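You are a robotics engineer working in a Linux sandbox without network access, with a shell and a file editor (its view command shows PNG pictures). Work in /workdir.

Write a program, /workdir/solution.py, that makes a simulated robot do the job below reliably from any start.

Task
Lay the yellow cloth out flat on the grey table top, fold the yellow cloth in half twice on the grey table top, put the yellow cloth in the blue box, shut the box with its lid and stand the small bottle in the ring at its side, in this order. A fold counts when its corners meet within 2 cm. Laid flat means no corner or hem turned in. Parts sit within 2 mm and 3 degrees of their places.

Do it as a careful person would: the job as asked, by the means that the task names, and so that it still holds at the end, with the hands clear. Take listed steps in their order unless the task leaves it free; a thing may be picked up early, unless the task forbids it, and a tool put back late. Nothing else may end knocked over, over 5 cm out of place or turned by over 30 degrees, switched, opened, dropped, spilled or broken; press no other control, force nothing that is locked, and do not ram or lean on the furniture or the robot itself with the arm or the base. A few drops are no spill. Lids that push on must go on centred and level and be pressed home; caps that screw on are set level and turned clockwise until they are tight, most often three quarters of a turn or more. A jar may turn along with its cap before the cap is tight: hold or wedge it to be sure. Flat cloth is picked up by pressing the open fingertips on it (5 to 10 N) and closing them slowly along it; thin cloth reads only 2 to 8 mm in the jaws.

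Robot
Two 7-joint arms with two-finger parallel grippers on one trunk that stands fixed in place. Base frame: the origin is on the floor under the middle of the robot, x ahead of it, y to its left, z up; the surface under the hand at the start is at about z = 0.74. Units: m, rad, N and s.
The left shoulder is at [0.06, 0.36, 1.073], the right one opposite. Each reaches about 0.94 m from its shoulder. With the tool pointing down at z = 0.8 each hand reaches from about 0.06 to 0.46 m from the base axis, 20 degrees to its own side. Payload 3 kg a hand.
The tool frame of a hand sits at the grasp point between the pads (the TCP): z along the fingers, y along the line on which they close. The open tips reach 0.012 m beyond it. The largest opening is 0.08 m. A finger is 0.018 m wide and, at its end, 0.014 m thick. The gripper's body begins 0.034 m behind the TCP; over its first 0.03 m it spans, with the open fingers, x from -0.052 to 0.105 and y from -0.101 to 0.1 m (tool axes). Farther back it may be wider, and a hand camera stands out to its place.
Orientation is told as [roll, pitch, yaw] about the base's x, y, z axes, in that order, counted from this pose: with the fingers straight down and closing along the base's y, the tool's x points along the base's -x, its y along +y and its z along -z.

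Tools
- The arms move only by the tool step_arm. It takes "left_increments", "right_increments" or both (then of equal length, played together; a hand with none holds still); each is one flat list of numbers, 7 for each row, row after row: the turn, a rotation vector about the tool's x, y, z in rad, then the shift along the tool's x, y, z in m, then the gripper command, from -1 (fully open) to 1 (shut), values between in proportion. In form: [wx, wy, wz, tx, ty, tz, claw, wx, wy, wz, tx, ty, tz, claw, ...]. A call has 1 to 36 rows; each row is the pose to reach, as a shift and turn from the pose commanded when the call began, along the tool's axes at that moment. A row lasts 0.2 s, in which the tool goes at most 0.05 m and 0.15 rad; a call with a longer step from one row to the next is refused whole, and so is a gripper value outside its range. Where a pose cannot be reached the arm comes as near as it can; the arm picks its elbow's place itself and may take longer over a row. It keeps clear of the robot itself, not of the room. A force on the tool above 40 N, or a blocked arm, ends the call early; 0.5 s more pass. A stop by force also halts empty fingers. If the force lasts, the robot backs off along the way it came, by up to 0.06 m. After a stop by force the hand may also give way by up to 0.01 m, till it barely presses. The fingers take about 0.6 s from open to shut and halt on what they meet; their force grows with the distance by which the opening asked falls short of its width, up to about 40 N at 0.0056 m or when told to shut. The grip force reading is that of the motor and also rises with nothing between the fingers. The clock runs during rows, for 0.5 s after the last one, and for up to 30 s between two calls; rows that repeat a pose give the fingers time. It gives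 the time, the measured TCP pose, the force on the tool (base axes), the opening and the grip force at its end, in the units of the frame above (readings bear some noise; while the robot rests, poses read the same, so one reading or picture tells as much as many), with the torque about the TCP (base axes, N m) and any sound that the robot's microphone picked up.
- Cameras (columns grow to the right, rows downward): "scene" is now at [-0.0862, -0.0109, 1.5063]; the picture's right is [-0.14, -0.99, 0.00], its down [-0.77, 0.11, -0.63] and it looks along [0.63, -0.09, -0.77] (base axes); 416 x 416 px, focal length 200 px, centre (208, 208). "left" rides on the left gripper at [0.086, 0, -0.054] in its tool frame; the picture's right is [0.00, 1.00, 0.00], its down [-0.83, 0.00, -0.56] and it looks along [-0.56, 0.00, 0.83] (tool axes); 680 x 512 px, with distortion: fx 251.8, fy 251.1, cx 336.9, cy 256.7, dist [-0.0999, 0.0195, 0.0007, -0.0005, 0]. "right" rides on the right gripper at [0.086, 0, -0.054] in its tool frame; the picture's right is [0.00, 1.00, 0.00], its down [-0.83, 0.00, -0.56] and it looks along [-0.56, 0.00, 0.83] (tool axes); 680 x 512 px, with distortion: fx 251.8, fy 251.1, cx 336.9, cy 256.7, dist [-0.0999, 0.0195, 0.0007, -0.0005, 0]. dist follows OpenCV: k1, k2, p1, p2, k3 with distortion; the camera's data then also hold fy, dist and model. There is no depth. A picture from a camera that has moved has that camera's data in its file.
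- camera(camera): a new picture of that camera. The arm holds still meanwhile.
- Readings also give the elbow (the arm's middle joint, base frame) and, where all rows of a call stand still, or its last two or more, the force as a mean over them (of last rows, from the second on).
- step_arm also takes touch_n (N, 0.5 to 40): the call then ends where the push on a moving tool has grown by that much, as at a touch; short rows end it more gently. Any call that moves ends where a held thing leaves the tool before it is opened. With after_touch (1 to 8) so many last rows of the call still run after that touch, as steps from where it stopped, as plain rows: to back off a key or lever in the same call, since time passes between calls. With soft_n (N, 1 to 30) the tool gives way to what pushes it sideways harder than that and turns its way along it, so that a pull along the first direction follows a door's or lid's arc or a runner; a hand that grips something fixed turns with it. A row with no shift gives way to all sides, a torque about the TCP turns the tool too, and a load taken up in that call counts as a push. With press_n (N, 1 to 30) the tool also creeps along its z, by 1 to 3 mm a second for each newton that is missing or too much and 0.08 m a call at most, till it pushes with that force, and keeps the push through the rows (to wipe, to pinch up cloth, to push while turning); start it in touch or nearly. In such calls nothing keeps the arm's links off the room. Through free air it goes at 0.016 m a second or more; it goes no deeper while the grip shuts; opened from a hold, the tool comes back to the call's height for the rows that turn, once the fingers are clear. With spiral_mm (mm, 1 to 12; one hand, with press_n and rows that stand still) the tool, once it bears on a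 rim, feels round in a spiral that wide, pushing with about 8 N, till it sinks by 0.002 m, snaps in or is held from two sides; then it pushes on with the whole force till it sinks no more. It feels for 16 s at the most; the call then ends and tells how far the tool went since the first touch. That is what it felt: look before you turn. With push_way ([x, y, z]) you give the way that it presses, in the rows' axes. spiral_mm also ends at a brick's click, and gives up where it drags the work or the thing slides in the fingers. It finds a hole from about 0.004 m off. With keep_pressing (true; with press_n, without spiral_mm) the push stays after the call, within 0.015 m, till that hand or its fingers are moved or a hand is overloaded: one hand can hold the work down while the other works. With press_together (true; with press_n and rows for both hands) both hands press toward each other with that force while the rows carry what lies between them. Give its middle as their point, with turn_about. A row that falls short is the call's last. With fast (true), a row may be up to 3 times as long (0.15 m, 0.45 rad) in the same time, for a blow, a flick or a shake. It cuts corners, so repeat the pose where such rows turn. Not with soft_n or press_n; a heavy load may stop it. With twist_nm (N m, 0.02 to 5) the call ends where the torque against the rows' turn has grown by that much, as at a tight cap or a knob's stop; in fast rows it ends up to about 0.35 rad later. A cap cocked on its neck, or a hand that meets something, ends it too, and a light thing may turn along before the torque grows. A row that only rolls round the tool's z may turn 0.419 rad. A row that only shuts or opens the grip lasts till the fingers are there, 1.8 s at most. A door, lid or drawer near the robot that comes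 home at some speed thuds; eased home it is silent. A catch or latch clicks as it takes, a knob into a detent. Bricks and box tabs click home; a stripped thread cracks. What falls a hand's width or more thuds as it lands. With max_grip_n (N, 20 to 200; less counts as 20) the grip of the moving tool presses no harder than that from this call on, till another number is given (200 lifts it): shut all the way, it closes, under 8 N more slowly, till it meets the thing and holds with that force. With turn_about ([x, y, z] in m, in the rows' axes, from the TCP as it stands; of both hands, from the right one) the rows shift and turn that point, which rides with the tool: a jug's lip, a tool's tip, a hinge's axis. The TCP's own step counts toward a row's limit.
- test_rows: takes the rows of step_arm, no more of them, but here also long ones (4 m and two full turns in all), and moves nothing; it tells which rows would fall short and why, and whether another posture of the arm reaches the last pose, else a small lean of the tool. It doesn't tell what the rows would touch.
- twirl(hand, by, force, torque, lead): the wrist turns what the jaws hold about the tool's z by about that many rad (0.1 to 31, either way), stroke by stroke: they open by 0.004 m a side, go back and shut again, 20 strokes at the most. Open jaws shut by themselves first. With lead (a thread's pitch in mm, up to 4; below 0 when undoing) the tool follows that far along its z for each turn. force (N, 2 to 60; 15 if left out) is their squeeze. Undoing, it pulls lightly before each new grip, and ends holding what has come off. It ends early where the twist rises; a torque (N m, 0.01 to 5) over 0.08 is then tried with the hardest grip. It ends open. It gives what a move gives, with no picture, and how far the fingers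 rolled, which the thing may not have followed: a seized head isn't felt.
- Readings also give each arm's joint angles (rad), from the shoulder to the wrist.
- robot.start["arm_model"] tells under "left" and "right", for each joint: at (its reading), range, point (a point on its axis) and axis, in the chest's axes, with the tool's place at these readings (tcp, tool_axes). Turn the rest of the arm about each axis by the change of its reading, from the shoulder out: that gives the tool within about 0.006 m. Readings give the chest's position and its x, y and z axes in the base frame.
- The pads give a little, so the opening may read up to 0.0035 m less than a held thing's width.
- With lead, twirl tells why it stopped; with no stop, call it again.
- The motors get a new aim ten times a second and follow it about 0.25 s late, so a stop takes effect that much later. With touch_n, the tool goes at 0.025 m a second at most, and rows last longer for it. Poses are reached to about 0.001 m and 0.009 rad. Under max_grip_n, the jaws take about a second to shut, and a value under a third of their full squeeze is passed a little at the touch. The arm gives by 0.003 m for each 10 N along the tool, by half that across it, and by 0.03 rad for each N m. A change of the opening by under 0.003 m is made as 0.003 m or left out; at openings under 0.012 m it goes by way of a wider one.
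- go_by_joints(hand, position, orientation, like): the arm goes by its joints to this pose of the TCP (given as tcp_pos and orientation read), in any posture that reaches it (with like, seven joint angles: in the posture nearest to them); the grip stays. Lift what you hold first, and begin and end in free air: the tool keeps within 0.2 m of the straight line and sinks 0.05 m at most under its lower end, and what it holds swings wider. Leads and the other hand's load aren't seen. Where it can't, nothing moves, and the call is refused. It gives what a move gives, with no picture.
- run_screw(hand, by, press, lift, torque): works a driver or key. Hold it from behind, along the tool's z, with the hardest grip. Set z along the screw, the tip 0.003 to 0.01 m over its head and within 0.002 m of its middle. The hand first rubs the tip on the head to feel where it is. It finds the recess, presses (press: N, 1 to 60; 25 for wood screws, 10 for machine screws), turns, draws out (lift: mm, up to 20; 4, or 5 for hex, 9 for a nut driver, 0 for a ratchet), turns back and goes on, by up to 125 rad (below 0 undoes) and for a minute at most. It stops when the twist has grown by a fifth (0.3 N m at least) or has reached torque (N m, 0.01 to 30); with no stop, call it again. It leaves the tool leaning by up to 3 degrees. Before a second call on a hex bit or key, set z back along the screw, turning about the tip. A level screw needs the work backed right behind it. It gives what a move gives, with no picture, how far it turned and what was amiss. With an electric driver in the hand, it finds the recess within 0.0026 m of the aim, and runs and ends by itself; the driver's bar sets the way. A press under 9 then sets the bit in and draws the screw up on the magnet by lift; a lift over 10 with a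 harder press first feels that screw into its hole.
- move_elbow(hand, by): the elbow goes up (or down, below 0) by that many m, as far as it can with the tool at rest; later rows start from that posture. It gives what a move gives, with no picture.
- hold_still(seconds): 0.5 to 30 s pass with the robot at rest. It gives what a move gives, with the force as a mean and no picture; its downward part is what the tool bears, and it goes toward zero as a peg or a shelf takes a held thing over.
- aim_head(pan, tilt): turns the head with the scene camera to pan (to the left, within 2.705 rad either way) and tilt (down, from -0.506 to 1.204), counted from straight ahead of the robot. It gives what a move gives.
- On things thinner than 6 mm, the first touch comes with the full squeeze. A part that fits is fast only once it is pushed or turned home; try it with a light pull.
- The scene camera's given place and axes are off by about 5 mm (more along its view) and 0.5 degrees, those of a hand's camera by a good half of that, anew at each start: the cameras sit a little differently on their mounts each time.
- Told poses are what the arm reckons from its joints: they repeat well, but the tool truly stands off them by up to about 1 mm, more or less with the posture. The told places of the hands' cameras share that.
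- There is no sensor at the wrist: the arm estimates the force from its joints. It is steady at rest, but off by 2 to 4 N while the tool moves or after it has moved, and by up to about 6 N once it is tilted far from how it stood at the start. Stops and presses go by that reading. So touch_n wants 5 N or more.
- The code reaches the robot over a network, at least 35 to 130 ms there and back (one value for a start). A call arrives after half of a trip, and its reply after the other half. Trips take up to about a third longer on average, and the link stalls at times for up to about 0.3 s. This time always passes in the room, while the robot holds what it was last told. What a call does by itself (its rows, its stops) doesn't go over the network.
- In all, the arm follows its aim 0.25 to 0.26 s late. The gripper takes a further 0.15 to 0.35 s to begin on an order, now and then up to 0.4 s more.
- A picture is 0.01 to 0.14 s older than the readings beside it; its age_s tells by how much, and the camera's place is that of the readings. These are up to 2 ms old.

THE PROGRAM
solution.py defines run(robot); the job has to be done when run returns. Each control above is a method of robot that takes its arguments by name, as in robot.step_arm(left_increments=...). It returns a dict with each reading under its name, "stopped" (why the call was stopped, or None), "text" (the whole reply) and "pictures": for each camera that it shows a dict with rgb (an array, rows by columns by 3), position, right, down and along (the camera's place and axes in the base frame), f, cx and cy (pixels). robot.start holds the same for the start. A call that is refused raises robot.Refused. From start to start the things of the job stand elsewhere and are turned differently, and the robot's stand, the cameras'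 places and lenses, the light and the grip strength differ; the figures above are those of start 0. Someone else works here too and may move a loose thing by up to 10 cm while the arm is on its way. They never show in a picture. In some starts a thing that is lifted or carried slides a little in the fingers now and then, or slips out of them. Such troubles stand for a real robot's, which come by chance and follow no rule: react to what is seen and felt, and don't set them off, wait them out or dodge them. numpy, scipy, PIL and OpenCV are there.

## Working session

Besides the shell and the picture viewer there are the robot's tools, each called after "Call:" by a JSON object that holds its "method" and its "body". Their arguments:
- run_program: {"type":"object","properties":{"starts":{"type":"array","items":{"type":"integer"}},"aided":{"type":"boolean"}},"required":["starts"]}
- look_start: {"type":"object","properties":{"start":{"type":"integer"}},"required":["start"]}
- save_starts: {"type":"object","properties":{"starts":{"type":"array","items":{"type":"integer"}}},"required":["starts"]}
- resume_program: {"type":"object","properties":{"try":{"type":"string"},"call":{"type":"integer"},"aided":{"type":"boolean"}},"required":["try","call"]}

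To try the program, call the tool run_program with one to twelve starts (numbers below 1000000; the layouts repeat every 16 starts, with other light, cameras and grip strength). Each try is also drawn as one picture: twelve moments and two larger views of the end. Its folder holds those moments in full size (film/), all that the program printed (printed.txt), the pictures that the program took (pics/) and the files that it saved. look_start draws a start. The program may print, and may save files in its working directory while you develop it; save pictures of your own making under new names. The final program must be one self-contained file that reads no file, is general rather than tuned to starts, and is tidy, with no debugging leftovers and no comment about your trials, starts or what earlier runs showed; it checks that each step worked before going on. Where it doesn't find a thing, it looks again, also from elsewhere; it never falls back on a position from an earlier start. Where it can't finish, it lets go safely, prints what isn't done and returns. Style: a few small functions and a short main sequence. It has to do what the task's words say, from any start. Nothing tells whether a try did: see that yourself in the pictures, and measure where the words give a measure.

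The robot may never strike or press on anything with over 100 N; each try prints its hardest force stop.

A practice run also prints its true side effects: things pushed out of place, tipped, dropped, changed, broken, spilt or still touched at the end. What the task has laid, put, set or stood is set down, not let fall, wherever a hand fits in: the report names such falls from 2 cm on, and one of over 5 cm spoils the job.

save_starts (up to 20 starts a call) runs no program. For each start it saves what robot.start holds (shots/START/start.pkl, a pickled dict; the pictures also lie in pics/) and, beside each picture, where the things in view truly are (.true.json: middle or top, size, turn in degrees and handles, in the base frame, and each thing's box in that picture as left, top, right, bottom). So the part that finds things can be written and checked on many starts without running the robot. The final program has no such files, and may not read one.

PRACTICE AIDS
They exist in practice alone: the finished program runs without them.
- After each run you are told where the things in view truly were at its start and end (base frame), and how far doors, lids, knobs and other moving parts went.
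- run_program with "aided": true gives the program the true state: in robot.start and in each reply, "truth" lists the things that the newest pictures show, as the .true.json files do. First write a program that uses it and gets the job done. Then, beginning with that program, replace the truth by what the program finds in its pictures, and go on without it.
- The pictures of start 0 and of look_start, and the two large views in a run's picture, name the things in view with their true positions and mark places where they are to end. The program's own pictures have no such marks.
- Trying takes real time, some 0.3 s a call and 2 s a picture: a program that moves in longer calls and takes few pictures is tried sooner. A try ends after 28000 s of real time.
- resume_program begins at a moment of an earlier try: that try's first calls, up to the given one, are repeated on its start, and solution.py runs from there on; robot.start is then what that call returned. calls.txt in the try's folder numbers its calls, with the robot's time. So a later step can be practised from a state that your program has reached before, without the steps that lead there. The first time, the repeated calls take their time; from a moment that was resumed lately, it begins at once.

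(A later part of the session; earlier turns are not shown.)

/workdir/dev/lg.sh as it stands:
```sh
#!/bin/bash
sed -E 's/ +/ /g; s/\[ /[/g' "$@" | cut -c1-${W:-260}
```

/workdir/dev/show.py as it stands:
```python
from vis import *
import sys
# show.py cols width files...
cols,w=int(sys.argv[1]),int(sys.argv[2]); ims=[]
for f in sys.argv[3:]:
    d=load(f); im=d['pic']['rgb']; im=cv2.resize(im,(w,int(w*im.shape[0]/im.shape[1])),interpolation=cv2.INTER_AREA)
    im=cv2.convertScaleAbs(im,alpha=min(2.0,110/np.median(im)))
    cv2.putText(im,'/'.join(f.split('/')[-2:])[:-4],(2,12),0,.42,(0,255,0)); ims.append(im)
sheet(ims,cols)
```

Call:
{"method": "run_program", "body": {"starts": [1,2,3,4,8,10,11,13], "aided": true}}

```text
start 1: the program ran to its end; ended at 84 s after 53 calls; force stops 0; side effects: none; picture: runs/010_start1/film.png
truly, at the start (base frame, m): yellow cloth middle [0.488, -0.363, 0.758], its own corners [[0.465, -0.372, 0.743], [0.411, -0.449, 0.762], [0.557, -0.471, 0.744], [0.579, -0.287, 0.743]], 39% lying open; grey table top top [0.597, -0.153, 0.74], turned 90.0 degrees; cloth box top [0.382, -0.667, 0.744], turned -94.0 degrees; blue box middle [0.381, -0.685, 0.762], turned -94.0 degrees; blue lid middle [0.738, -0.51, 0.757], turned 63.0 degrees; small bottle middle [0.55, -0.825, 0.787], turned -90.0 degrees; folded orange t-shirt middle [0.449, -0.115, 0.771], turned -89.0 degrees; folded orange t-shirt middle [0.452, -0.11, 0.75], turned -91.0 degrees
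truly, at the end (base frame, m): yellow cloth middle [0.488, -0.363, 0.758], its own corners [[0.465, -0.372, 0.743], [0.411, -0.449, 0.762], [0.557, -0.471, 0.744], [0.579, -0.287, 0.743]], 39% lying open; grey table top top [0.597, -0.153, 0.74], turned 90.0 degrees; blue box middle [0.381, -0.685, 0.762], turned -94.0 degrees; blue lid middle [0.382, -0.666, 0.796], turned -4.0 degrees; small bottle middle [0.55, -0.825, 0.787], turned -90.0 degrees; folded orange t-shirt middle [0.449, -0.115, 0.771], turned -89.0 degrees; folded orange t-shirt middle [0.452, -0.11, 0.75], turned -91.0 degrees; orange t-shirt middle [0.474, 0.284, 0.766], its own corners (two of the hem, then the upper outer ends) [[0.492, 0.277, 0.741], [0.458, 0.335, 0.741], [0.436, 0.371, 0.745], [0.54, 0.211, 0.741]], the middle of its top edge [0.474, 0.399, 0.741], 24% lying open
the thing is no longer where it was seen

start 2: the program ran to its end; ended at 90 s after 54 calls; force stops 0; side effects: none; picture: runs/010_start2/film.png
truly, at the start (base frame, m): yellow cloth middle [0.575, -0.395, 0.758], its own corners [[0.554, -0.398, 0.743], [0.521, -0.511, 0.746], [0.656, -0.467, 0.744], [0.679, -0.354, 0.743]], 37% lying open; grey table top top [0.647, -0.153, 0.74], turned 90.0 degrees; cloth box top [0.423, -0.613, 0.744], turned -88.0 degrees; blue box middle [0.423, -0.631, 0.762], turned -88.0 degrees; blue lid middle [0.817, -0.675, 0.757], turned 21.0 degrees; small bottle middle [0.567, -0.757, 0.787], turned 131.0 degrees; folded orange t-shirt middle [0.499, -0.115, 0.771], turned -89.0 degrees; folded orange t-shirt middle [0.502, -0.11, 0.75], turned -91.0 degrees; orange t-shirt middle [0.524, 0.284, 0.766], its own corners (two of the hem, then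 the upper outer ends) [[0.542, 0.277, 0.741], [0.508, 0.335, 0.741], [0.486, 0.371, 0.745], [0.59, 0.211, 0.741]], the middle of its top edge [0.524, 0.399, 0.741], 24% lying open
truly, at the end (base frame, m): yellow cloth middle [0.575, -0.395, 0.758], its own corners [[0.554, -0.398, 0.743], [0.521, -0.511, 0.746], [0.656, -0.467, 0.744], [0.679, -0.354, 0.743]], 37% lying open; grey table top top [0.647, -0.153, 0.74], turned 90.0 degrees; blue box middle [0.424, -0.63, 0.762], turned -88.0 degrees; blue lid middle [0.425, -0.61, 0.796], turned -178.0 degrees; small bottle middle [0.567, -0.757, 0.787], turned 131.0 degrees; folded orange t-shirt middle [0.499, -0.115, 0.771], turned -89.0 degrees; folded orange t-shirt middle [0.502, -0.11, 0.75], turned -91.0 degrees; orange t-shirt middle [0.524, 0.284, 0.766], its own corners (two of the hem, then the upper outer ends) [[0.542, 0.277, 0.741], [0.508, 0.335, 0.741], [0.486, 0.371, 0.745], [0.59, 0.211, 0.741]], the middle of its top edge [0.524, 0.399, 0.741], 24% lying open
the thing has moved

start 3: the program ran to its end; ended at 84 s after 53 calls; force stops 0; side effects: none; picture: runs/010_start3/film.png
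truly, at the start (base frame, m): yellow cloth middle [0.538, -0.363, 0.758], its own corners [[0.515, -0.372, 0.743], [0.461, -0.449, 0.762], [0.607, -0.471, 0.744], [0.629, -0.287, 0.743]], 39% lying open; grey table top top [0.647, -0.153, 0.74], turned 90.0 degrees; cloth box top [0.438, -0.69, 0.744], turned 82.0 degrees; blue box middle [0.44, -0.671, 0.762], turned 82.0 degrees; blue lid middle [0.754, -0.641, 0.757], turned -69.0 degrees; small bottle middle [0.646, -0.792, 0.787], turned -4.0 degrees; folded orange t-shirt middle [0.499, -0.115, 0.771], turned -89.0 degrees; folded orange t-shirt middle [0.502, -0.11, 0.75], turned -91.0 degrees; filament spool middle [-0.17, -0.723, 0.881], turned -112.0 degrees
truly, at the end (base frame, m): yellow cloth middle [0.538, -0.363, 0.758], its own corners [[0.515, -0.372, 0.743], [0.461, -0.449, 0.762], [0.607, -0.471, 0.744], [0.629, -0.287, 0.743]], 39% lying open; grey table top top [0.647, -0.153, 0.74], turned 90.0 degrees; blue box middle [0.44, -0.671, 0.762], turned 82.0 degrees; blue lid middle [0.439, -0.69, 0.796], turned -98.0 degrees; small bottle middle [0.646, -0.792, 0.787], turned -4.0 degrees; folded orange t-shirt middle [0.499, -0.115, 0.771], turned -89.0 degrees; folded orange t-shirt middle [0.502, -0.11, 0.75], turned -91.0 degrees; orange t-shirt middle [0.524, 0.284, 0.766], its own corners (two of the hem, then the upper outer ends) [[0.542, 0.277, 0.741], [0.508, 0.335, 0.741], [0.486, 0.371, 0.745], [0.59, 0.211, 0.741]], the middle of its top edge [0.524, 0.399, 0.741], 24% lying open
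the thing has moved

start 4: the program ran to its end; ended at 75 s after 53 calls; force stops 0; side effects: none; picture: runs/010_start4/film.png
truly, at the start (base frame, m): yellow cloth middle [0.488, -0.363, 0.758], its own corners [[0.465, -0.372, 0.743], [0.411, -0.449, 0.762], [0.557, -0.471, 0.744], [0.579, -0.287, 0.743]], 39% lying open; grey table top top [0.597, -0.153, 0.74], turned 90.0 degrees; cloth box top [0.375, -0.588, 0.744], turned -82.0 degrees; blue box middle [0.377, -0.606, 0.762], turned -82.0 degrees; blue lid middle [0.612, -0.602, 0.757], turned 88.0 degrees; small bottle middle [0.464, -0.783, 0.787], turned -41.0 degrees; folded orange t-shirt middle [0.449, -0.115, 0.771], turned -89.0 degrees; folded orange t-shirt middle [0.452, -0.11, 0.75], turned -91.0 degrees; orange t-shirt middle [0.474, 0.284, 0.766], its own corners (two of the hem, then the upper outer ends) [[0.492, 0.277, 0.741], [0.458, 0.335, 0.741], [0.436, 0.371, 0.745], [0.54, 0.211, 0.741]], the middle of its top edge [0.474, 0.399, 0.741], 24% lying open
truly, at the end (base frame, m): yellow cloth middle [0.488, -0.363, 0.758], its own corners [[0.465, -0.372, 0.743], [0.411, -0.449, 0.762], [0.557, -0.471, 0.744], [0.579, -0.287, 0.743]], 39% lying open; grey table top top [0.597, -0.153, 0.74], turned 90.0 degrees; blue box middle [0.377, -0.606, 0.762], turned -82.0 degrees; blue lid middle [0.375, -0.588, 0.796], turned 98.0 degrees; small bottle middle [0.464, -0.783, 0.787], turned -41.0 degrees; folded orange t-shirt middle [0.449, -0.115, 0.771], turned -89.0 degrees; folded orange t-shirt middle [0.452, -0.11, 0.75], turned -91.0 degrees; orange t-shirt middle [0.474, 0.284, 0.766], its own corners (two of the hem, then the upper outer ends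) [[0.492, 0.277, 0.741], [0.458, 0.335, 0.741], [0.436, 0.371, 0.745], [0.54, 0.211, 0.741]], the middle of its top edge [0.474, 0.399, 0.741], 24% lying open
the thing has moved

start 8: the program ran to its end; ended at 56 s after 32 calls; force stops 0; side effects: none; picture: runs/010_start8/film.png
truly, at the start (base frame, m): yellow cloth middle [0.511, -0.365, 0.758], its own corners [[0.486, -0.365, 0.743], [0.488, -0.493, 0.746], [0.536, -0.462, 0.763], [0.599, -0.304, 0.743]], 37% lying open; grey table top top [0.647, -0.153, 0.74], turned 90.0 degrees; cloth box top [0.462, -0.658, 0.744], turned 132.0 degrees; blue box middle [0.45, -0.644, 0.762], turned 132.0 degrees; blue lid middle [0.833, -0.705, 0.757], turned -79.0 degrees; small bottle middle [0.651, -0.712, 0.787], turned -26.0 degrees; folded orange t-shirt middle [0.499, -0.115, 0.771], turned -89.0 degrees; folded orange t-shirt middle [0.502, -0.11, 0.75], turned -91.0 degrees; orange t-shirt middle [0.524, 0.284, 0.766], its own corners (two of the hem, then the upper outer ends) [[0.542, 0.277, 0.741], [0.508, 0.335, 0.741], [0.486, 0.371, 0.745], [0.59, 0.211, 0.741]], the middle of its top edge [0.524, 0.399, 0.741], 24% lying open
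truly, at the end (base frame, m): yellow cloth middle [0.511, -0.365, 0.758], its own corners [[0.486, -0.365, 0.743], [0.488, -0.493, 0.746], [0.536, -0.462, 0.763], [0.599, -0.304, 0.743]], 37% lying open; grey table top top [0.647, -0.153, 0.74], turned 90.0 degrees; cloth box top [0.462, -0.658, 0.744], turned 132.0 degrees; blue box middle [0.45, -0.644, 0.762], turned 132.0 degrees; blue lid middle [0.832, -0.704, 0.757], turned -82.0 degrees; small bottle middle [0.651, -0.712, 0.787], turned -26.0 degrees; folded orange t-shirt middle [0.499, -0.115, 0.771], turned -89.0 degrees; folded orange t-shirt middle [0.502, -0.11, 0.75], turned -91.0 degrees; orange t-shirt middle [0.524, 0.284, 0.766], its own corners (two of the hem, then the upper outer ends) [[0.542, 0.277, 0.741], [0.508, 0.335, 0.741], [0.486, 0.371, 0.745], [0.59, 0.211, 0.741]], the middle of its top edge [0.524, 0.399, 0.741], 24% lying open
stopped in row 5 (right hand): the held thing left the tool

start 10: the program ran to its end; ended at 45 s after 29 calls; force stops 0; side effects: none; picture: runs/010_start10/film.png
truly, at the start (base frame, m): yellow cloth middle [0.596, -0.358, 0.758], its own corners [[0.572, -0.369, 0.742], [0.519, -0.45, 0.768], [0.665, -0.46, 0.743], [0.684, -0.279, 0.743]], 39% lying open; grey table top top [0.647, -0.153, 0.74], turned 90.0 degrees; cloth box top [0.41, -0.735, 0.744], turned -97.0 degrees; blue box middle [0.408, -0.753, 0.762], turned -97.0 degrees; blue lid middle [0.773, -0.619, 0.757], turned 19.0 degrees; small bottle middle [0.559, -0.732, 0.787], turned 6.0 degrees; folded orange t-shirt middle [0.499, -0.115, 0.771], turned -89.0 degrees; folded orange t-shirt middle [0.502, -0.11, 0.75], turned -91.0 degrees; orange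 t-shirt middle [0.524, 0.284, 0.766], its own corners (two of the hem, then the upper outer ends) [[0.542, 0.277, 0.741], [0.508, 0.335, 0.741], [0.486, 0.371, 0.745], [0.59, 0.211, 0.741]], the middle of its top edge [0.524, 0.399, 0.741], 24% lying open
truly, at the end (base frame, m): yellow cloth middle [0.596, -0.358, 0.758], its own corners [[0.572, -0.369, 0.742], [0.519, -0.45, 0.768], [0.665, -0.46, 0.743], [0.684, -0.279, 0.743]], 39% lying open; grey table top top [0.647, -0.153, 0.74], turned 90.0 degrees; cloth box top [0.41, -0.735, 0.744], turned -97.0 degrees; blue box middle [0.408, -0.753, 0.762], turned -97.0 degrees; blue lid middle [0.773, -0.619, 0.757], turned 19.0 degrees; small bottle middle [0.559, -0.732, 0.787], turned 6.0 degrees; folded orange t-shirt middle [0.499, -0.115, 0.771], turned -89.0 degrees; folded orange t-shirt middle [0.502, -0.11, 0.75], turned -91.0 degrees; orange t-shirt middle [0.524, 0.284, 0.766], its own corners (two of the hem, then the upper outer ends) [[0.542, 0.277, 0.741], [0.508, 0.335, 0.741], [0.486, 0.371, 0.745], [0.59, 0.211, 0.741]], the middle of its top edge [0.524, 0.399, 0.741], 24% lying open
the thing has moved

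start 11: the program ran to its end; ended at 43 s after 27 calls; force stops 0; side effects: none; picture: runs/010_start11/film.png
truly, at the start (base frame, m): yellow cloth middle [0.515, -0.414, 0.756], its own corners [[0.49, -0.421, 0.742], [0.518, -0.537, 0.744], [0.591, -0.512, 0.743], [0.595, -0.34, 0.743]], 42% lying open; grey table top top [0.597, -0.153, 0.74], turned 90.0 degrees; cloth box top [0.373, -0.67, 0.744], turned -90.0 degrees; blue box middle [0.373, -0.689, 0.762], turned -90.0 degrees; blue lid middle [0.637, -0.72, 0.757], turned -139.0 degrees; small bottle middle [0.359, -0.841, 0.787], turned -95.0 degrees; folded orange t-shirt middle [0.449, -0.115, 0.771], turned -89.0 degrees; folded orange t-shirt middle [0.452, -0.11, 0.75], turned -91.0 degrees; orange t-shirt middle [0.474, 0.284, 0.766], its own corners (two of the hem, then the upper outer ends) [[0.492, 0.277, 0.741], [0.458, 0.335, 0.741], [0.436, 0.371, 0.745], [0.54, 0.211, 0.741]], the middle of its top edge [0.474, 0.399, 0.741], 24% lying open
truly, at the end (base frame, m): yellow cloth middle [0.515, -0.414, 0.756], its own corners [[0.49, -0.421, 0.742], [0.518, -0.537, 0.744], [0.591, -0.512, 0.743], [0.595, -0.34, 0.743]], 42% lying open; grey table top top [0.597, -0.153, 0.74], turned 90.0 degrees; cloth box top [0.373, -0.67, 0.744], turned -90.0 degrees; blue box middle [0.373, -0.689, 0.762], turned -90.0 degrees; blue lid middle [0.685, -0.734, 0.757], turned -139.0 degrees; small bottle middle [0.359, -0.841, 0.787], turned -95.0 degrees; folded orange t-shirt middle [0.449, -0.115, 0.771], turned -89.0 degrees; folded orange t-shirt middle [0.452, -0.11, 0.75], turned -91.0 degrees; orange t-shirt middle [0.474, 0.284, 0.766], its own corners (two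 of the hem, then the upper outer ends) [[0.492, 0.277, 0.741], [0.458, 0.335, 0.741], [0.436, 0.371, 0.745], [0.54, 0.211, 0.741]], the middle of its top edge [0.474, 0.399, 0.741], 24% lying open
the thing has moved

start 13: the program ran to its end; ended at 88 s after 53 calls; force stops 0; side effects: none; picture: runs/010_start13/film.png
truly, at the start (base frame, m): yellow cloth middle [0.457, -0.388, 0.756], its own corners [[0.441, -0.403, 0.743], [0.465, -0.511, 0.744], [0.531, -0.479, 0.743], [0.537, -0.308, 0.743]], 41% lying open; grey table top top [0.597, -0.153, 0.74], turned 90.0 degrees; cloth box top [0.417, -0.704, 0.744], turned -89.0 degrees; blue box middle [0.417, -0.723, 0.762], turned -89.0 degrees; blue lid middle [0.752, -0.613, 0.757], turned 141.0 degrees; small bottle middle [0.625, -0.805, 0.787], turned 152.0 degrees; folded orange t-shirt middle [0.449, -0.115, 0.771], turned -89.0 degrees; folded orange t-shirt middle [0.452, -0.11, 0.75], turned -91.0 degrees
truly, at the end (base frame, m): yellow cloth middle [0.457, -0.388, 0.756], its own corners [[0.441, -0.403, 0.743], [0.465, -0.511, 0.744], [0.531, -0.479, 0.743], [0.537, -0.308, 0.743]], 41% lying open; grey table top top [0.597, -0.153, 0.74], turned 90.0 degrees; blue box middle [0.417, -0.721, 0.762], turned -90.0 degrees; blue lid middle [0.418, -0.702, 0.796], turned 90.0 degrees; small bottle middle [0.625, -0.805, 0.787], turned 152.0 degrees; folded orange t-shirt middle [0.449, -0.115, 0.771], turned -89.0 degrees; folded orange t-shirt middle [0.452, -0.11, 0.75], turned -91.0 degrees; orange t-shirt middle [0.474, 0.284, 0.766], its own corners (two of the hem, then the upper outer ends) [[0.492, 0.277, 0.741], [0.458, 0.335, 0.741], [0.436, 0.371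, 0.745], [0.54, 0.211, 0.741]], the middle of its top edge [0.474, 0.399, 0.741], 24% lying open
the thing has moved
```

```bash
cd /workdir/dev; for s in 1 2 3 4 8 10 11 13; do echo == $s; grep -E "^(box|lid|knob|cap|ring|high|offs|PRINT)|STOP|SHORT" ../runs/010_start$s/log.txt | sed -E "s/'name': '[a-z ]*', //; s/'size[^]]*\], //; s/, 'foot_top_z.*//; s/'//g; s/F=.*STOP/STOP/; s/the force on the tool changed.*/touch/" | W=170 ./lg.sh; done; python show.py 4 400 $(for s in 1 2 3 10; do ls ../runs/010_start$s/*pick_up*.pkl | tail -2; done) $(ls ../runs/010_start1/*hand.pkl)
```

```text
== 1
offsets []
box [0.381 -0.6672 0.785 -0.0645 0. 0. ] [0.0011 -0.0009 0.0023 -0.0004 0.0011 0.005 ] 0.9379032258064515
knob [0.7376 -0.5094 0.7674] {centre: [0.738, -0.51, 0.757], yaw: 63.0, tilt: 0
lid [0.7377 -0.51 0.7484 -0.4783 0.0055 0.001 ] 0.7354838709677419 {centre: [0.738, -0.51, 0.757], yaw: 63.0, tilt: 0
lid [0.3814 -0.6702 0.807 -1.6307 0.0057 0.0029] 0.8250000000000001 {centre: [0.382, -0.669, 0.816], yaw: -3.0, tilt: 0
t=42.3 lower R [0.382 -0.665 0.813 -0.879 -0.001 0.002] STOP stopped in row 8 (right hand): touch
high -0.0002412830489622042
high -0.0002412830489622042
box [0.3814 -0.6658 0.788 -0.0702 0. 0. ] [0.0006 -0.0002 0.0004 0. -0.0028 0.0013] 0.95
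ring [0.319 -0.7738]
cap [0.5492 -0.8252 0.8182] {centre: [0.55, -0.825, 0.787], yaw: -90.0, tilt: 0
PRINT the thing is no longer where it was seen
== 2
offsets [array([0.002, 0.002]), array([-0.002 , 0.0025])]
box [0.4228 -0.6121 0.785 0.0406 0. 0. ] [-0.0023 0.0008 -0.0012 -0.0023 0.0029 0.0002] 0.9072580645161289
knob [0.8175 -0.674 0.7714] {centre: [0.817, -0.675, 0.757], yaw: 21.0, tilt: 0
lid [0.8177 -0.673 0.7497 0.3665 -0.0075 -0.0004] 0.8250000000000001 {centre: [0.818, -0.674, 0.757], yaw: 21.0, tilt: 0
lid [0.4256 -0.6106 0.8075 -3.0988 -0.0023 0. ] 0.8733870967741935 {centre: [0.425, -0.611, 0.815], yaw: -178.0, tilt: 0
t=50.1 lower R [0.424 -0.611 0.817 -0.721 0.116 0.129] STOP stopped in row 7 (right hand): touch
high 0.000653632223518108
high 0.000653632223518108
box [0.4246 -0.6097 0.788 0.037 0. 0. ] [-0.0005 0.001 0.0014 0.0049 0.0015 0.0004] 0.9306451612903225
ring [0.3731 -0.7235]
cap [0.567 -0.7569 0.8196] {centre: [0.567, -0.757, 0.787], yaw: 131.0, tilt: 0
PRINT the thing has moved
== 3
offsets []
box [0.4386 -0.6908 0.785 -0.1464 0. 0. ] [-0.0024 0. 0.0004 0.0003 0.0016 0.0103] 0.9193548387096774
knob [0.7543 -0.6422 0.7698] {centre: [0.754, -0.641, 0.757], yaw: -69.0, tilt: 0
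lid [0.7552 -0.6438 0.7494 0.357 0.0074 -0.0032] 0.8080645161290322 {centre: [0.754, -0.642, 0.757], yaw: -69.0, tilt: 0
lid [0.4382 -0.6905 0.8079 -0.2013 0.0001 0.0042] 0.8346774193548387 {centre: [0.438, -0.689, 0.816], yaw: -101.0, tilt: 1
t=44.2 lower R [0.438 -0.69 0.813 -0.338 -0.004 0.001] STOP stopped in row 8 (right hand): touch
high 0.0005488063355516548
high 0.0005488063355516548
box [0.4393 -0.6906 0.788 -0.1531 0. 0. ] [-0. 0.0004 0.0006 0.002 -0.0001 0.0018] 0.9322580645161289
ring [0.5098 -0.589 ]
cap [0.6468 -0.7936 0.8185] {centre: [0.646, -0.792, 0.787], yaw: -4.0, tilt: 0
PRINT the thing has moved
== 4
offsets []
box [0.3749 -0.5887 0.785 0.1421 0. 0. ] [0.0026 0.0023 0.0009 -0.0025 0.001 0.0016] 0.8846774193548386
knob [0.6133 -0.6021 0.7678] {centre: [0.612, -0.602, 0.757], yaw: 88.0, tilt: 0
lid [0.6134 -0.6029 0.7484 -0.0436 0.0024 -0.002 ] 0.8709677419354839 {centre: [0.612, -0.602, 0.757], yaw: 88.0, tilt: 0
lid [0.3746 -0.5871 0.8076 0.1358 -0.0057 -0.0038] 0.8685483870967742 {centre: [0.374, -0.586, 0.817], yaw: 98.0, tilt: 0
t=38.4 lower R [0.375 -0.588 0.812 0.279 0. 0.01 ] STOP stopped in row 7 (right hand): touch
high -0.0007609699795935176
high -0.0007609699795935176
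box [0.375 -0.5891 0.788 0.1445 0. 0. ] [-0.0003 0. 0. 0.0009 0.0009 -0.0007] 0.9314516129032256
ring [0.3364 -0.7062]
cap [0.464 -0.7845 0.8185] {centre: [0.464, -0.783, 0.787], yaw: -41.0, tilt: 0
PRINT the thing has moved
== 8
offsets [array([0.002, 0.002]), array([-0.002 , 0.0025])]
box [0.463 -0.6581 0.785 0.7237 0. 0. ] [0.0013 0.0007 -0.0037 -0.0027 0.0004 0.0014] 0.6991935483870967
knob [0.8336 -0.7053 0.771 ] {centre: [0.833, -0.705, 0.757], yaw: -79.0, tilt: 0
lid [0.8334 -0.7054 0.7491 0.1946 -0.0038 -0.003 ] 0.7185483870967742 {centre: [0.833, -0.706, 0.757], yaw: -79.0, tilt: 0
t=39.9 seat_lid R [0.83 -0.705 0.896 2.708 -0.151 -0.32 ] STOP stopped in row 5 (right hand): the held thing left the tool; the commanded pose is now the
PRINT stopped in row 5 (right hand): the held thing left the tool
== 10
offsets []
box [0.4114 -0.7373 0.785 -0.1277 0. 0. ] [-0.003 0.0003 -0.0016 0.0015 0.0007 0.0177] 0.9040322580645159
knob [0.7741 -0.6207 0.7688] {centre: [0.773, -0.619, 0.757], yaw: 19.0, tilt: 0
PRINT the thing has moved
== 11
offsets [array([0.002, 0.002]), array([-0.002 , 0.0025])]
box [0.3722 -0.6718 0.785 -0.007 0. 0. ] [-0.0014 0.0016 0.0003 -0.0116 0.0067 0.0038] 0.9153225806451613
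knob [0.6363 -0.7215 0.7685] {centre: [0.637, -0.72, 0.757], yaw: -139.0, tilt: 0
PRINT the thing has moved
== 13
offsets [array([0.002, 0.002]), array([-0.002 , 0.0025])]
box [0.4139 -0.7033 0.785 0.0132 0. 0. ] [-0.0004 0.0013 -0.0038 -0.005 0.0068 0.0035] 0.9120967741935483
knob [0.7495 -0.6122 0.7693] {centre: [0.752, -0.613, 0.757], yaw: 141.0, tilt: 0
lid [0.7499 -0.6124 0.7496 -0.6736 0.004 0.004 ] 0.6653225806451613 {centre: [0.751, -0.613, 0.757], yaw: 141.0, tilt: 0
lid [0.4138 -0.7036 0.8081 -1.5554 0.003 0.0024] 0.8346774193548387 {centre: [0.415, -0.704, 0.816], yaw: 91.0, tilt: 0
t=46.4 lower R [0.416 -0.699 0.814 -0.737 -0.007 0.003] STOP stopped in row 8 (right hand): touch
high 0.0003914615562022883
high 0.0003914615562022883
box [0.4155 -0.7012 0.788 0.0079 0. 0. ] [-0. 0.0017 0.0012 0.0061 -0.0014 0.0008] 0.9524193548387095
ring [0.3612 -0.8136]
cap [0.6226 -0.8048 0.8203] {centre: [0.625, -0.805, 0.787], yaw: 152.0, tilt: 0
PRINT the thing has moved
```

View /tmp/m.png

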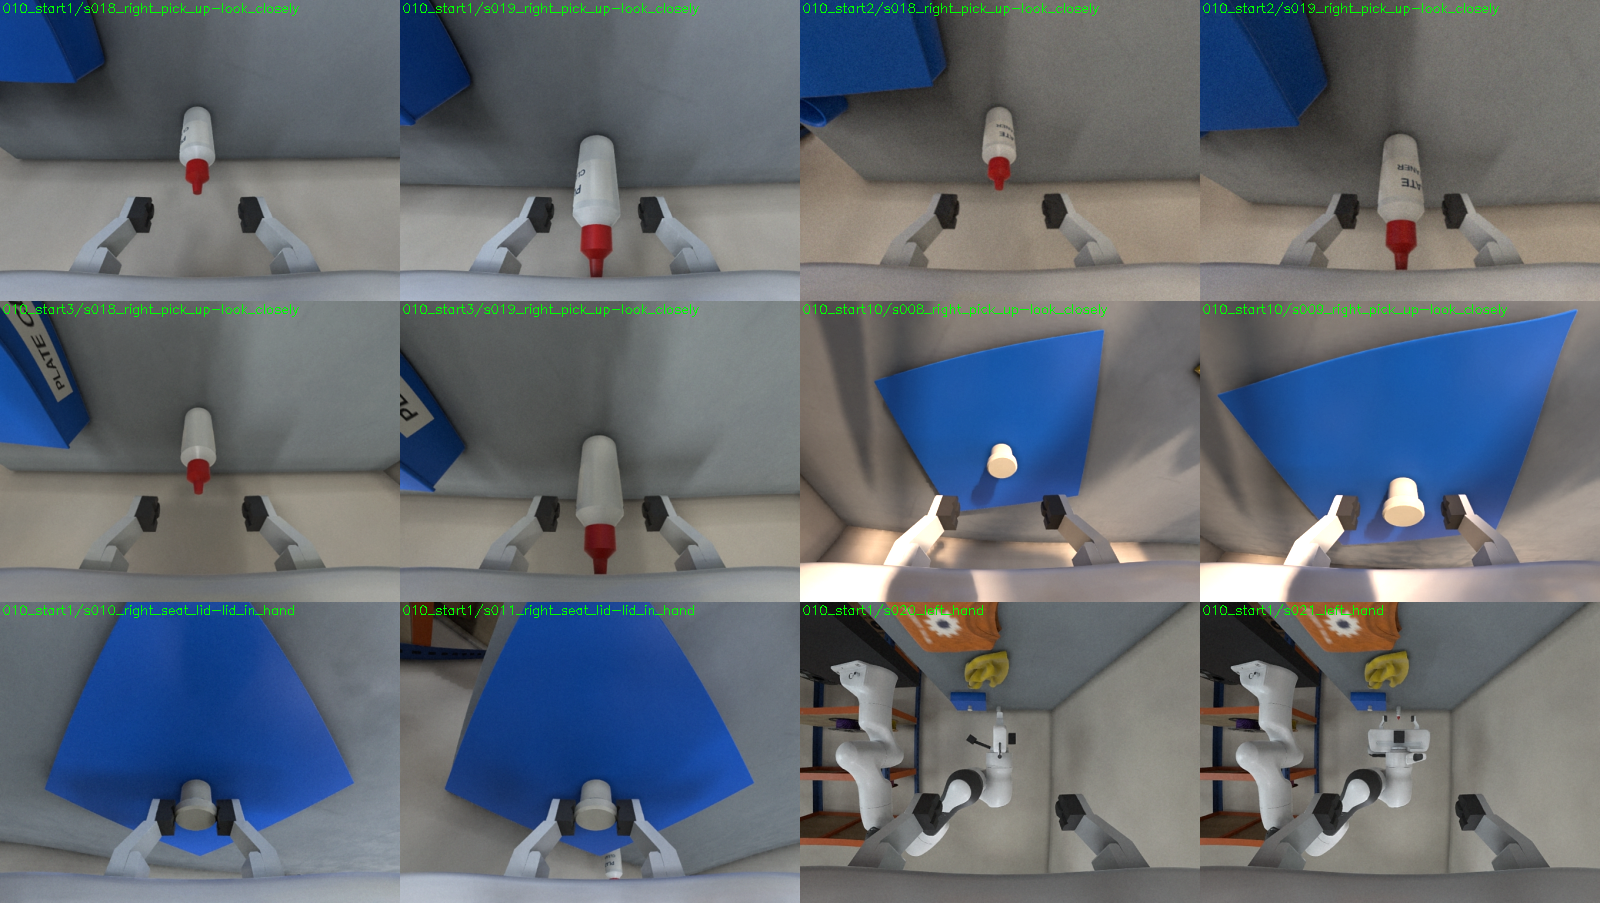

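```bash
cd /workdir && ls -la . src dev dev/old && cat src/a_core.py
```

```text
.:
total 64
drwxr-xr-x  8 agent agent  4096 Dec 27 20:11 .
drwxr-xr-x 22 root  root   4096 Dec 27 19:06 ..
-rwxr-xr-x  1 agent agent   162 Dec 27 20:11 build.sh
drwxr-xr-x  3 agent agent  4096 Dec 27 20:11 dev
drwxr-xr-x  2 agent agent  4096 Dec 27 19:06 pics
drwxr-xr-x 27 agent agent  4096 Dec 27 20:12 runs
drwxr-xr-x 18 agent agent  4096 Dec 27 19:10 shots
-rw-r--r--  1 agent agent 25537 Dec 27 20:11 solution.py
drwxr-xr-x  2 agent agent  4096 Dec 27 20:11 src
drwxr-xr-x  3 agent agent  4096 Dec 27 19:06 start0

dev:
total 48
drwxr-xr-x 3 agent agent 4096 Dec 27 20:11 .
drwxr-xr-x 8 agent agent 4096 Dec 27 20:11 ..
-rw-r--r-- 1 agent agent  980 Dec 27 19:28 colstat.py
-rw-r--r-- 1 agent agent 2807 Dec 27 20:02 e8.py
-rw-r--r-- 1 agent agent  862 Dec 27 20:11 e9.py
-rw-r--r-- 1 agent agent 2042 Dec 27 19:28 kin.py
-rwxr-xr-x 1 agent agent   66 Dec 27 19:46 lg.sh
-rw-r--r-- 1 agent agent  214 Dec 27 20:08 lib.py
-rw-r--r-- 1 agent agent  623 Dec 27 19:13 mont.py
drwxr-xr-x 2 agent agent 4096 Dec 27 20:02 old
-rw-r--r-- 1 agent agent  420 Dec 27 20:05 show.py
-rw-r--r-- 1 agent agent 3189 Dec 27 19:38 vis.py

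dev/old:
total 48
drwxr-xr-x 2 agent agent 4096 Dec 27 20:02 .
drwxr-xr-x 3 agent agent 4096 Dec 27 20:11 ..
-rw-r--r-- 1 agent agent 5116 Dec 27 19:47 base.py
-rw-r--r-- 1 agent agent 1241 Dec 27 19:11 e1.py
-rw-r--r-- 1 agent agent 1444 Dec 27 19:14 e2.py
-rw-r--r-- 1 agent agent  804 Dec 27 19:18 e3.py
-rw-r--r-- 1 agent agent 3616 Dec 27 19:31 e4.py
-rw-r--r-- 1 agent agent 3206 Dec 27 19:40 e5.py
-rw-r--r-- 1 agent agent  728 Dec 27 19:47 e6.py
-rw-r--r-- 1 agent agent 1332 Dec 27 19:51 e7.py
-rw-r--r-- 1 agent agent 1009 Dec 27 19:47 tbl.py

src:
total 40
drwxr-xr-x 2 agent agent 4096 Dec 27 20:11 .
drwxr-xr-x 8 agent agent 4096 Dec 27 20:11 ..
-rw-r--r-- 1 agent agent 6850 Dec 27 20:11 a_core.py
-rw-r--r-- 1 agent agent 7641 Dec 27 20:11 b_see.py
-rw-r--r-- 1 agent agent 2702 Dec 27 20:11 c_find.py
-rw-r--r-- 1 agent agent 5076 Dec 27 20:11 e_rigid.py
-rw-r--r-- 1 agent agent 2406 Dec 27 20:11 z_debug.py
"""Lay the yellow cloth flat, fold it twice, box it, shut the box and stand the bottle in the ring.

A pose is [x, y, z, yaw, lean about x, lean about y], with the jaws' gap as an optional seventh number.
"""
import cv2
import numpy as np
from scipy.optimize import least_squares
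from scipy.spatial.transform import Rotation

PI = np.pi
SIDE = {"left": 1, "right": -1}
OTHER = {"left": "right", "right": "left"}
DOWN = np.diag([-1.0, 1.0, -1.0])
TABLE = 0.74
CLOTH = 0.272
BOX, BOX_RIM = 0.186, 0.785
LID_ON_TABLE, LID_ON_BOX, KNOB_Z, KNOB = 0.749, 0.788, 0.762, 0.028
RING_PLACE, RING_RADIUS, RING_RIM = np.array([0.111, -0.055]), 0.0197, 0.771
CAP_Z, BOTTLE = 0.818, 0.029


class Failed(Exception):
    """A step did not work out."""


# ---------------------------------------------------------------- geometry

def wrap(angle, period=2 * PI):
    return (angle + period / 2) % period - period / 2


def unit(angle):
    return np.array([np.cos(angle), np.sin(angle)])


def bearing(vector):
    return np.arctan2(vector[1], vector[0])


def norm(vectors):
    return np.linalg.norm(vectors, axis=-1)


def axes(pose):
    lean, yaw = Rotation.from_rotvec([pose[4], pose[5], 0]), Rotation.from_euler("z", pose[3])
    return (lean * yaw).as_matrix() @ DOWN


def outward(hand, xy):
    """The level vector from a hand's shoulder to a point."""
    return np.asarray(xy[:2]) - [0.06, 0.36 * SIDE[hand]]


def lean_needed(hand, xy, z):
    """How far the tool has to tilt away from the shoulder to reach a point."""
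    t = np.linspace(0, 1, 51)
    wrist = np.hypot(norm(outward(hand, xy)) - 0.21 * np.sin(t) - 0.088 * np.cos(t),
                     z - 1.073 + 0.21 * np.cos(t) - 0.088 * np.sin(t))
    return t[np.argmin(np.maximum(wrist, 0.705))]


def aim(hand, xy, z, yaw, gap=None, lean=None, toward=None):
    """The pose at a point, its fingers tilted toward a bearing (by default as the reach demands)."""
    lean = lean_needed(hand, xy, z) if lean is None else lean
    toward = bearing(outward(hand, xy)) if toward is None else toward
    return np.r_[xy[:2], z, yaw, lean * unit(toward - PI / 2), [] if gap is None else gap]


def raised(pose, height):
    return np.r_[pose[:2], pose[2] + height, pose[3:]]


def spun(vectors, angle):
    return vectors @ np.array([unit(angle), unit(angle + PI / 2)])


def pose_of(place, frame, near):
    """The pose of a tool frame, with the yaw that lies nearest to a given one."""
    turn = Rotation.from_matrix(frame @ DOWN)
    up = turn.apply([0, 0, 1])
    lean = np.array([-up[1], up[0], 0]) / np.sinc(np.arccos(min(up[2], 1)) / PI)
    yaw = (Rotation.from_rotvec(-lean) * turn).as_rotvec()[2]
    return np.r_[place, near + wrap(yaw - near), lean[:2]]


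# ---------------------------------------------------------------- the arms

class Rig:
    def __init__(self, robot):
        self.robot = robot
        self.state = dict(robot.start)
        self.gap = {h: 0.0 if self.state[h + "_grip_force"] > 3 else self.width(h) for h in SIDE}
        self.mount = np.zeros(6)

    def width(self, hand):
        return self.state[hand + "_grip_width"]

    def pose(self, hand):
        place = self.state[hand + "_tcp_pos"]
        frame = Rotation.from_euler("xyz", self.state[hand + "_orientation"]).as_matrix() @ DOWN
        return pose_of(place, frame, bearing(outward(hand, place)) + SIDE[hand] * self.state[hand + "_joint angles"][6])

    def holds(self, hand):
        return self.gap[hand] == 0 and self.width(hand) > 0.0012

    def rows(self, hand, path):
        here = self.pose(hand)
        back = axes(here).T
        return [float(v) for p in path for v in
                (*Rotation.from_matrix(back @ axes(p)).as_rotvec(), *(back @ (p[:3] - here[:3])), 1 - p[6] / 0.04)]

    def play(self, paths, **options):
        """Play rows of poses with gaps. Returns whether a touch ended them; any other early end is a failure."""
        count = len(next(iter(paths.values())))
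        for part in np.array_split(np.arange(count), -(-count // 36)):
            rows = {h + "_increments": self.rows(h, [path[i] for i in part]) for h, path in paths.items()}
            self.state.update(self.robot.step_arm(**rows, **options))
            self.gap.update({h: path[part[-1]][6] for h, path in paths.items()})
            stopped = self.state["stopped"]
            if stopped and "touch_n" in options and "left the tool" not in stopped:
                return True
            if stopped:
                raise Failed(stopped.split(";")[0])
            if "press_n" not in options and max(norm(self.pose(h)[:3] - paths[h][part[-1]][:3]) for h in paths) > 0.025:
                raise Failed("an arm fell short of its aim")
        return False

    def move(self, goals, step=0.04, hold=0, **options):
        """Move each hand in straight legs through its list of poses, the hands in step."""
        at = {h: np.r_[self.pose(h), self.gap[h]] for h in goals}
        paths = {h: [] for h in goals}
        for leg in zip(*goals.values()):
            to = {h: np.r_[p, at[h][len(p):]] for h, p in zip(goals, leg)}
            count = max(max(norm((to[h] - at[h])[:3]) / step, norm((to[h] - at[h])[3:6]) / 0.125) for h in goals)
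            for h in goals:
                paths[h] += list(np.linspace(at[h], to[h], int(count + 1.98))[1:])
            at = to
        return self.play({h: path + [at[h]] * (hold if path else 1) for h, path in paths.items()}, **options)

    def go(self, hand, *poses, **options):
        return self.move({hand: poses}, **options)

    def jaws(self, hands, gap, rows=1, hold=3, **options):
        steps = {h: [*np.linspace(self.gap[h], gap, rows + 1)[1:], *[gap] * hold] for h in hands}
        return self.play({h: [np.r_[self.pose(h), g] for g in steps[h]] for h in hands}, **options)

    def travel(self, goals):
        """Take empty hands to their poses by way of a height that clears all things on the table."""
        def high(pose):
            return raised(pose, max(0, 0.9 - pose[2]))
        self.move({h: [high(self.pose(h)), high(pose), pose] for h, pose in goals.items()}, step=0.048)

    def park(self, hand):
        """Take a hand aside and bring its arm back to the elbow-up posture."""
        pose = aim(hand, [0.5, 0.4 * SIDE[hand]], 1.08, 0, 0.08)
        try:
            self.travel({hand: pose})
        except Failed:
            pass
        self.state.update(self.robot.go_by_joints(hand=hand, position=pose[:3].tolist(), orientation=[0, 0, 0],
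                                                  like=[0, -0.2, 0, 2.3, 0, 1.1, 0]))

    def picture(self, camera):
        pic = self.robot.camera(camera=camera)["pictures"][camera]
        pic = {**pic, **{key: np.array(pic[key], float) for key in ("position", "right", "down", "along")}}
        return remounted(pic, self.mount) if camera == "right" else pic
```

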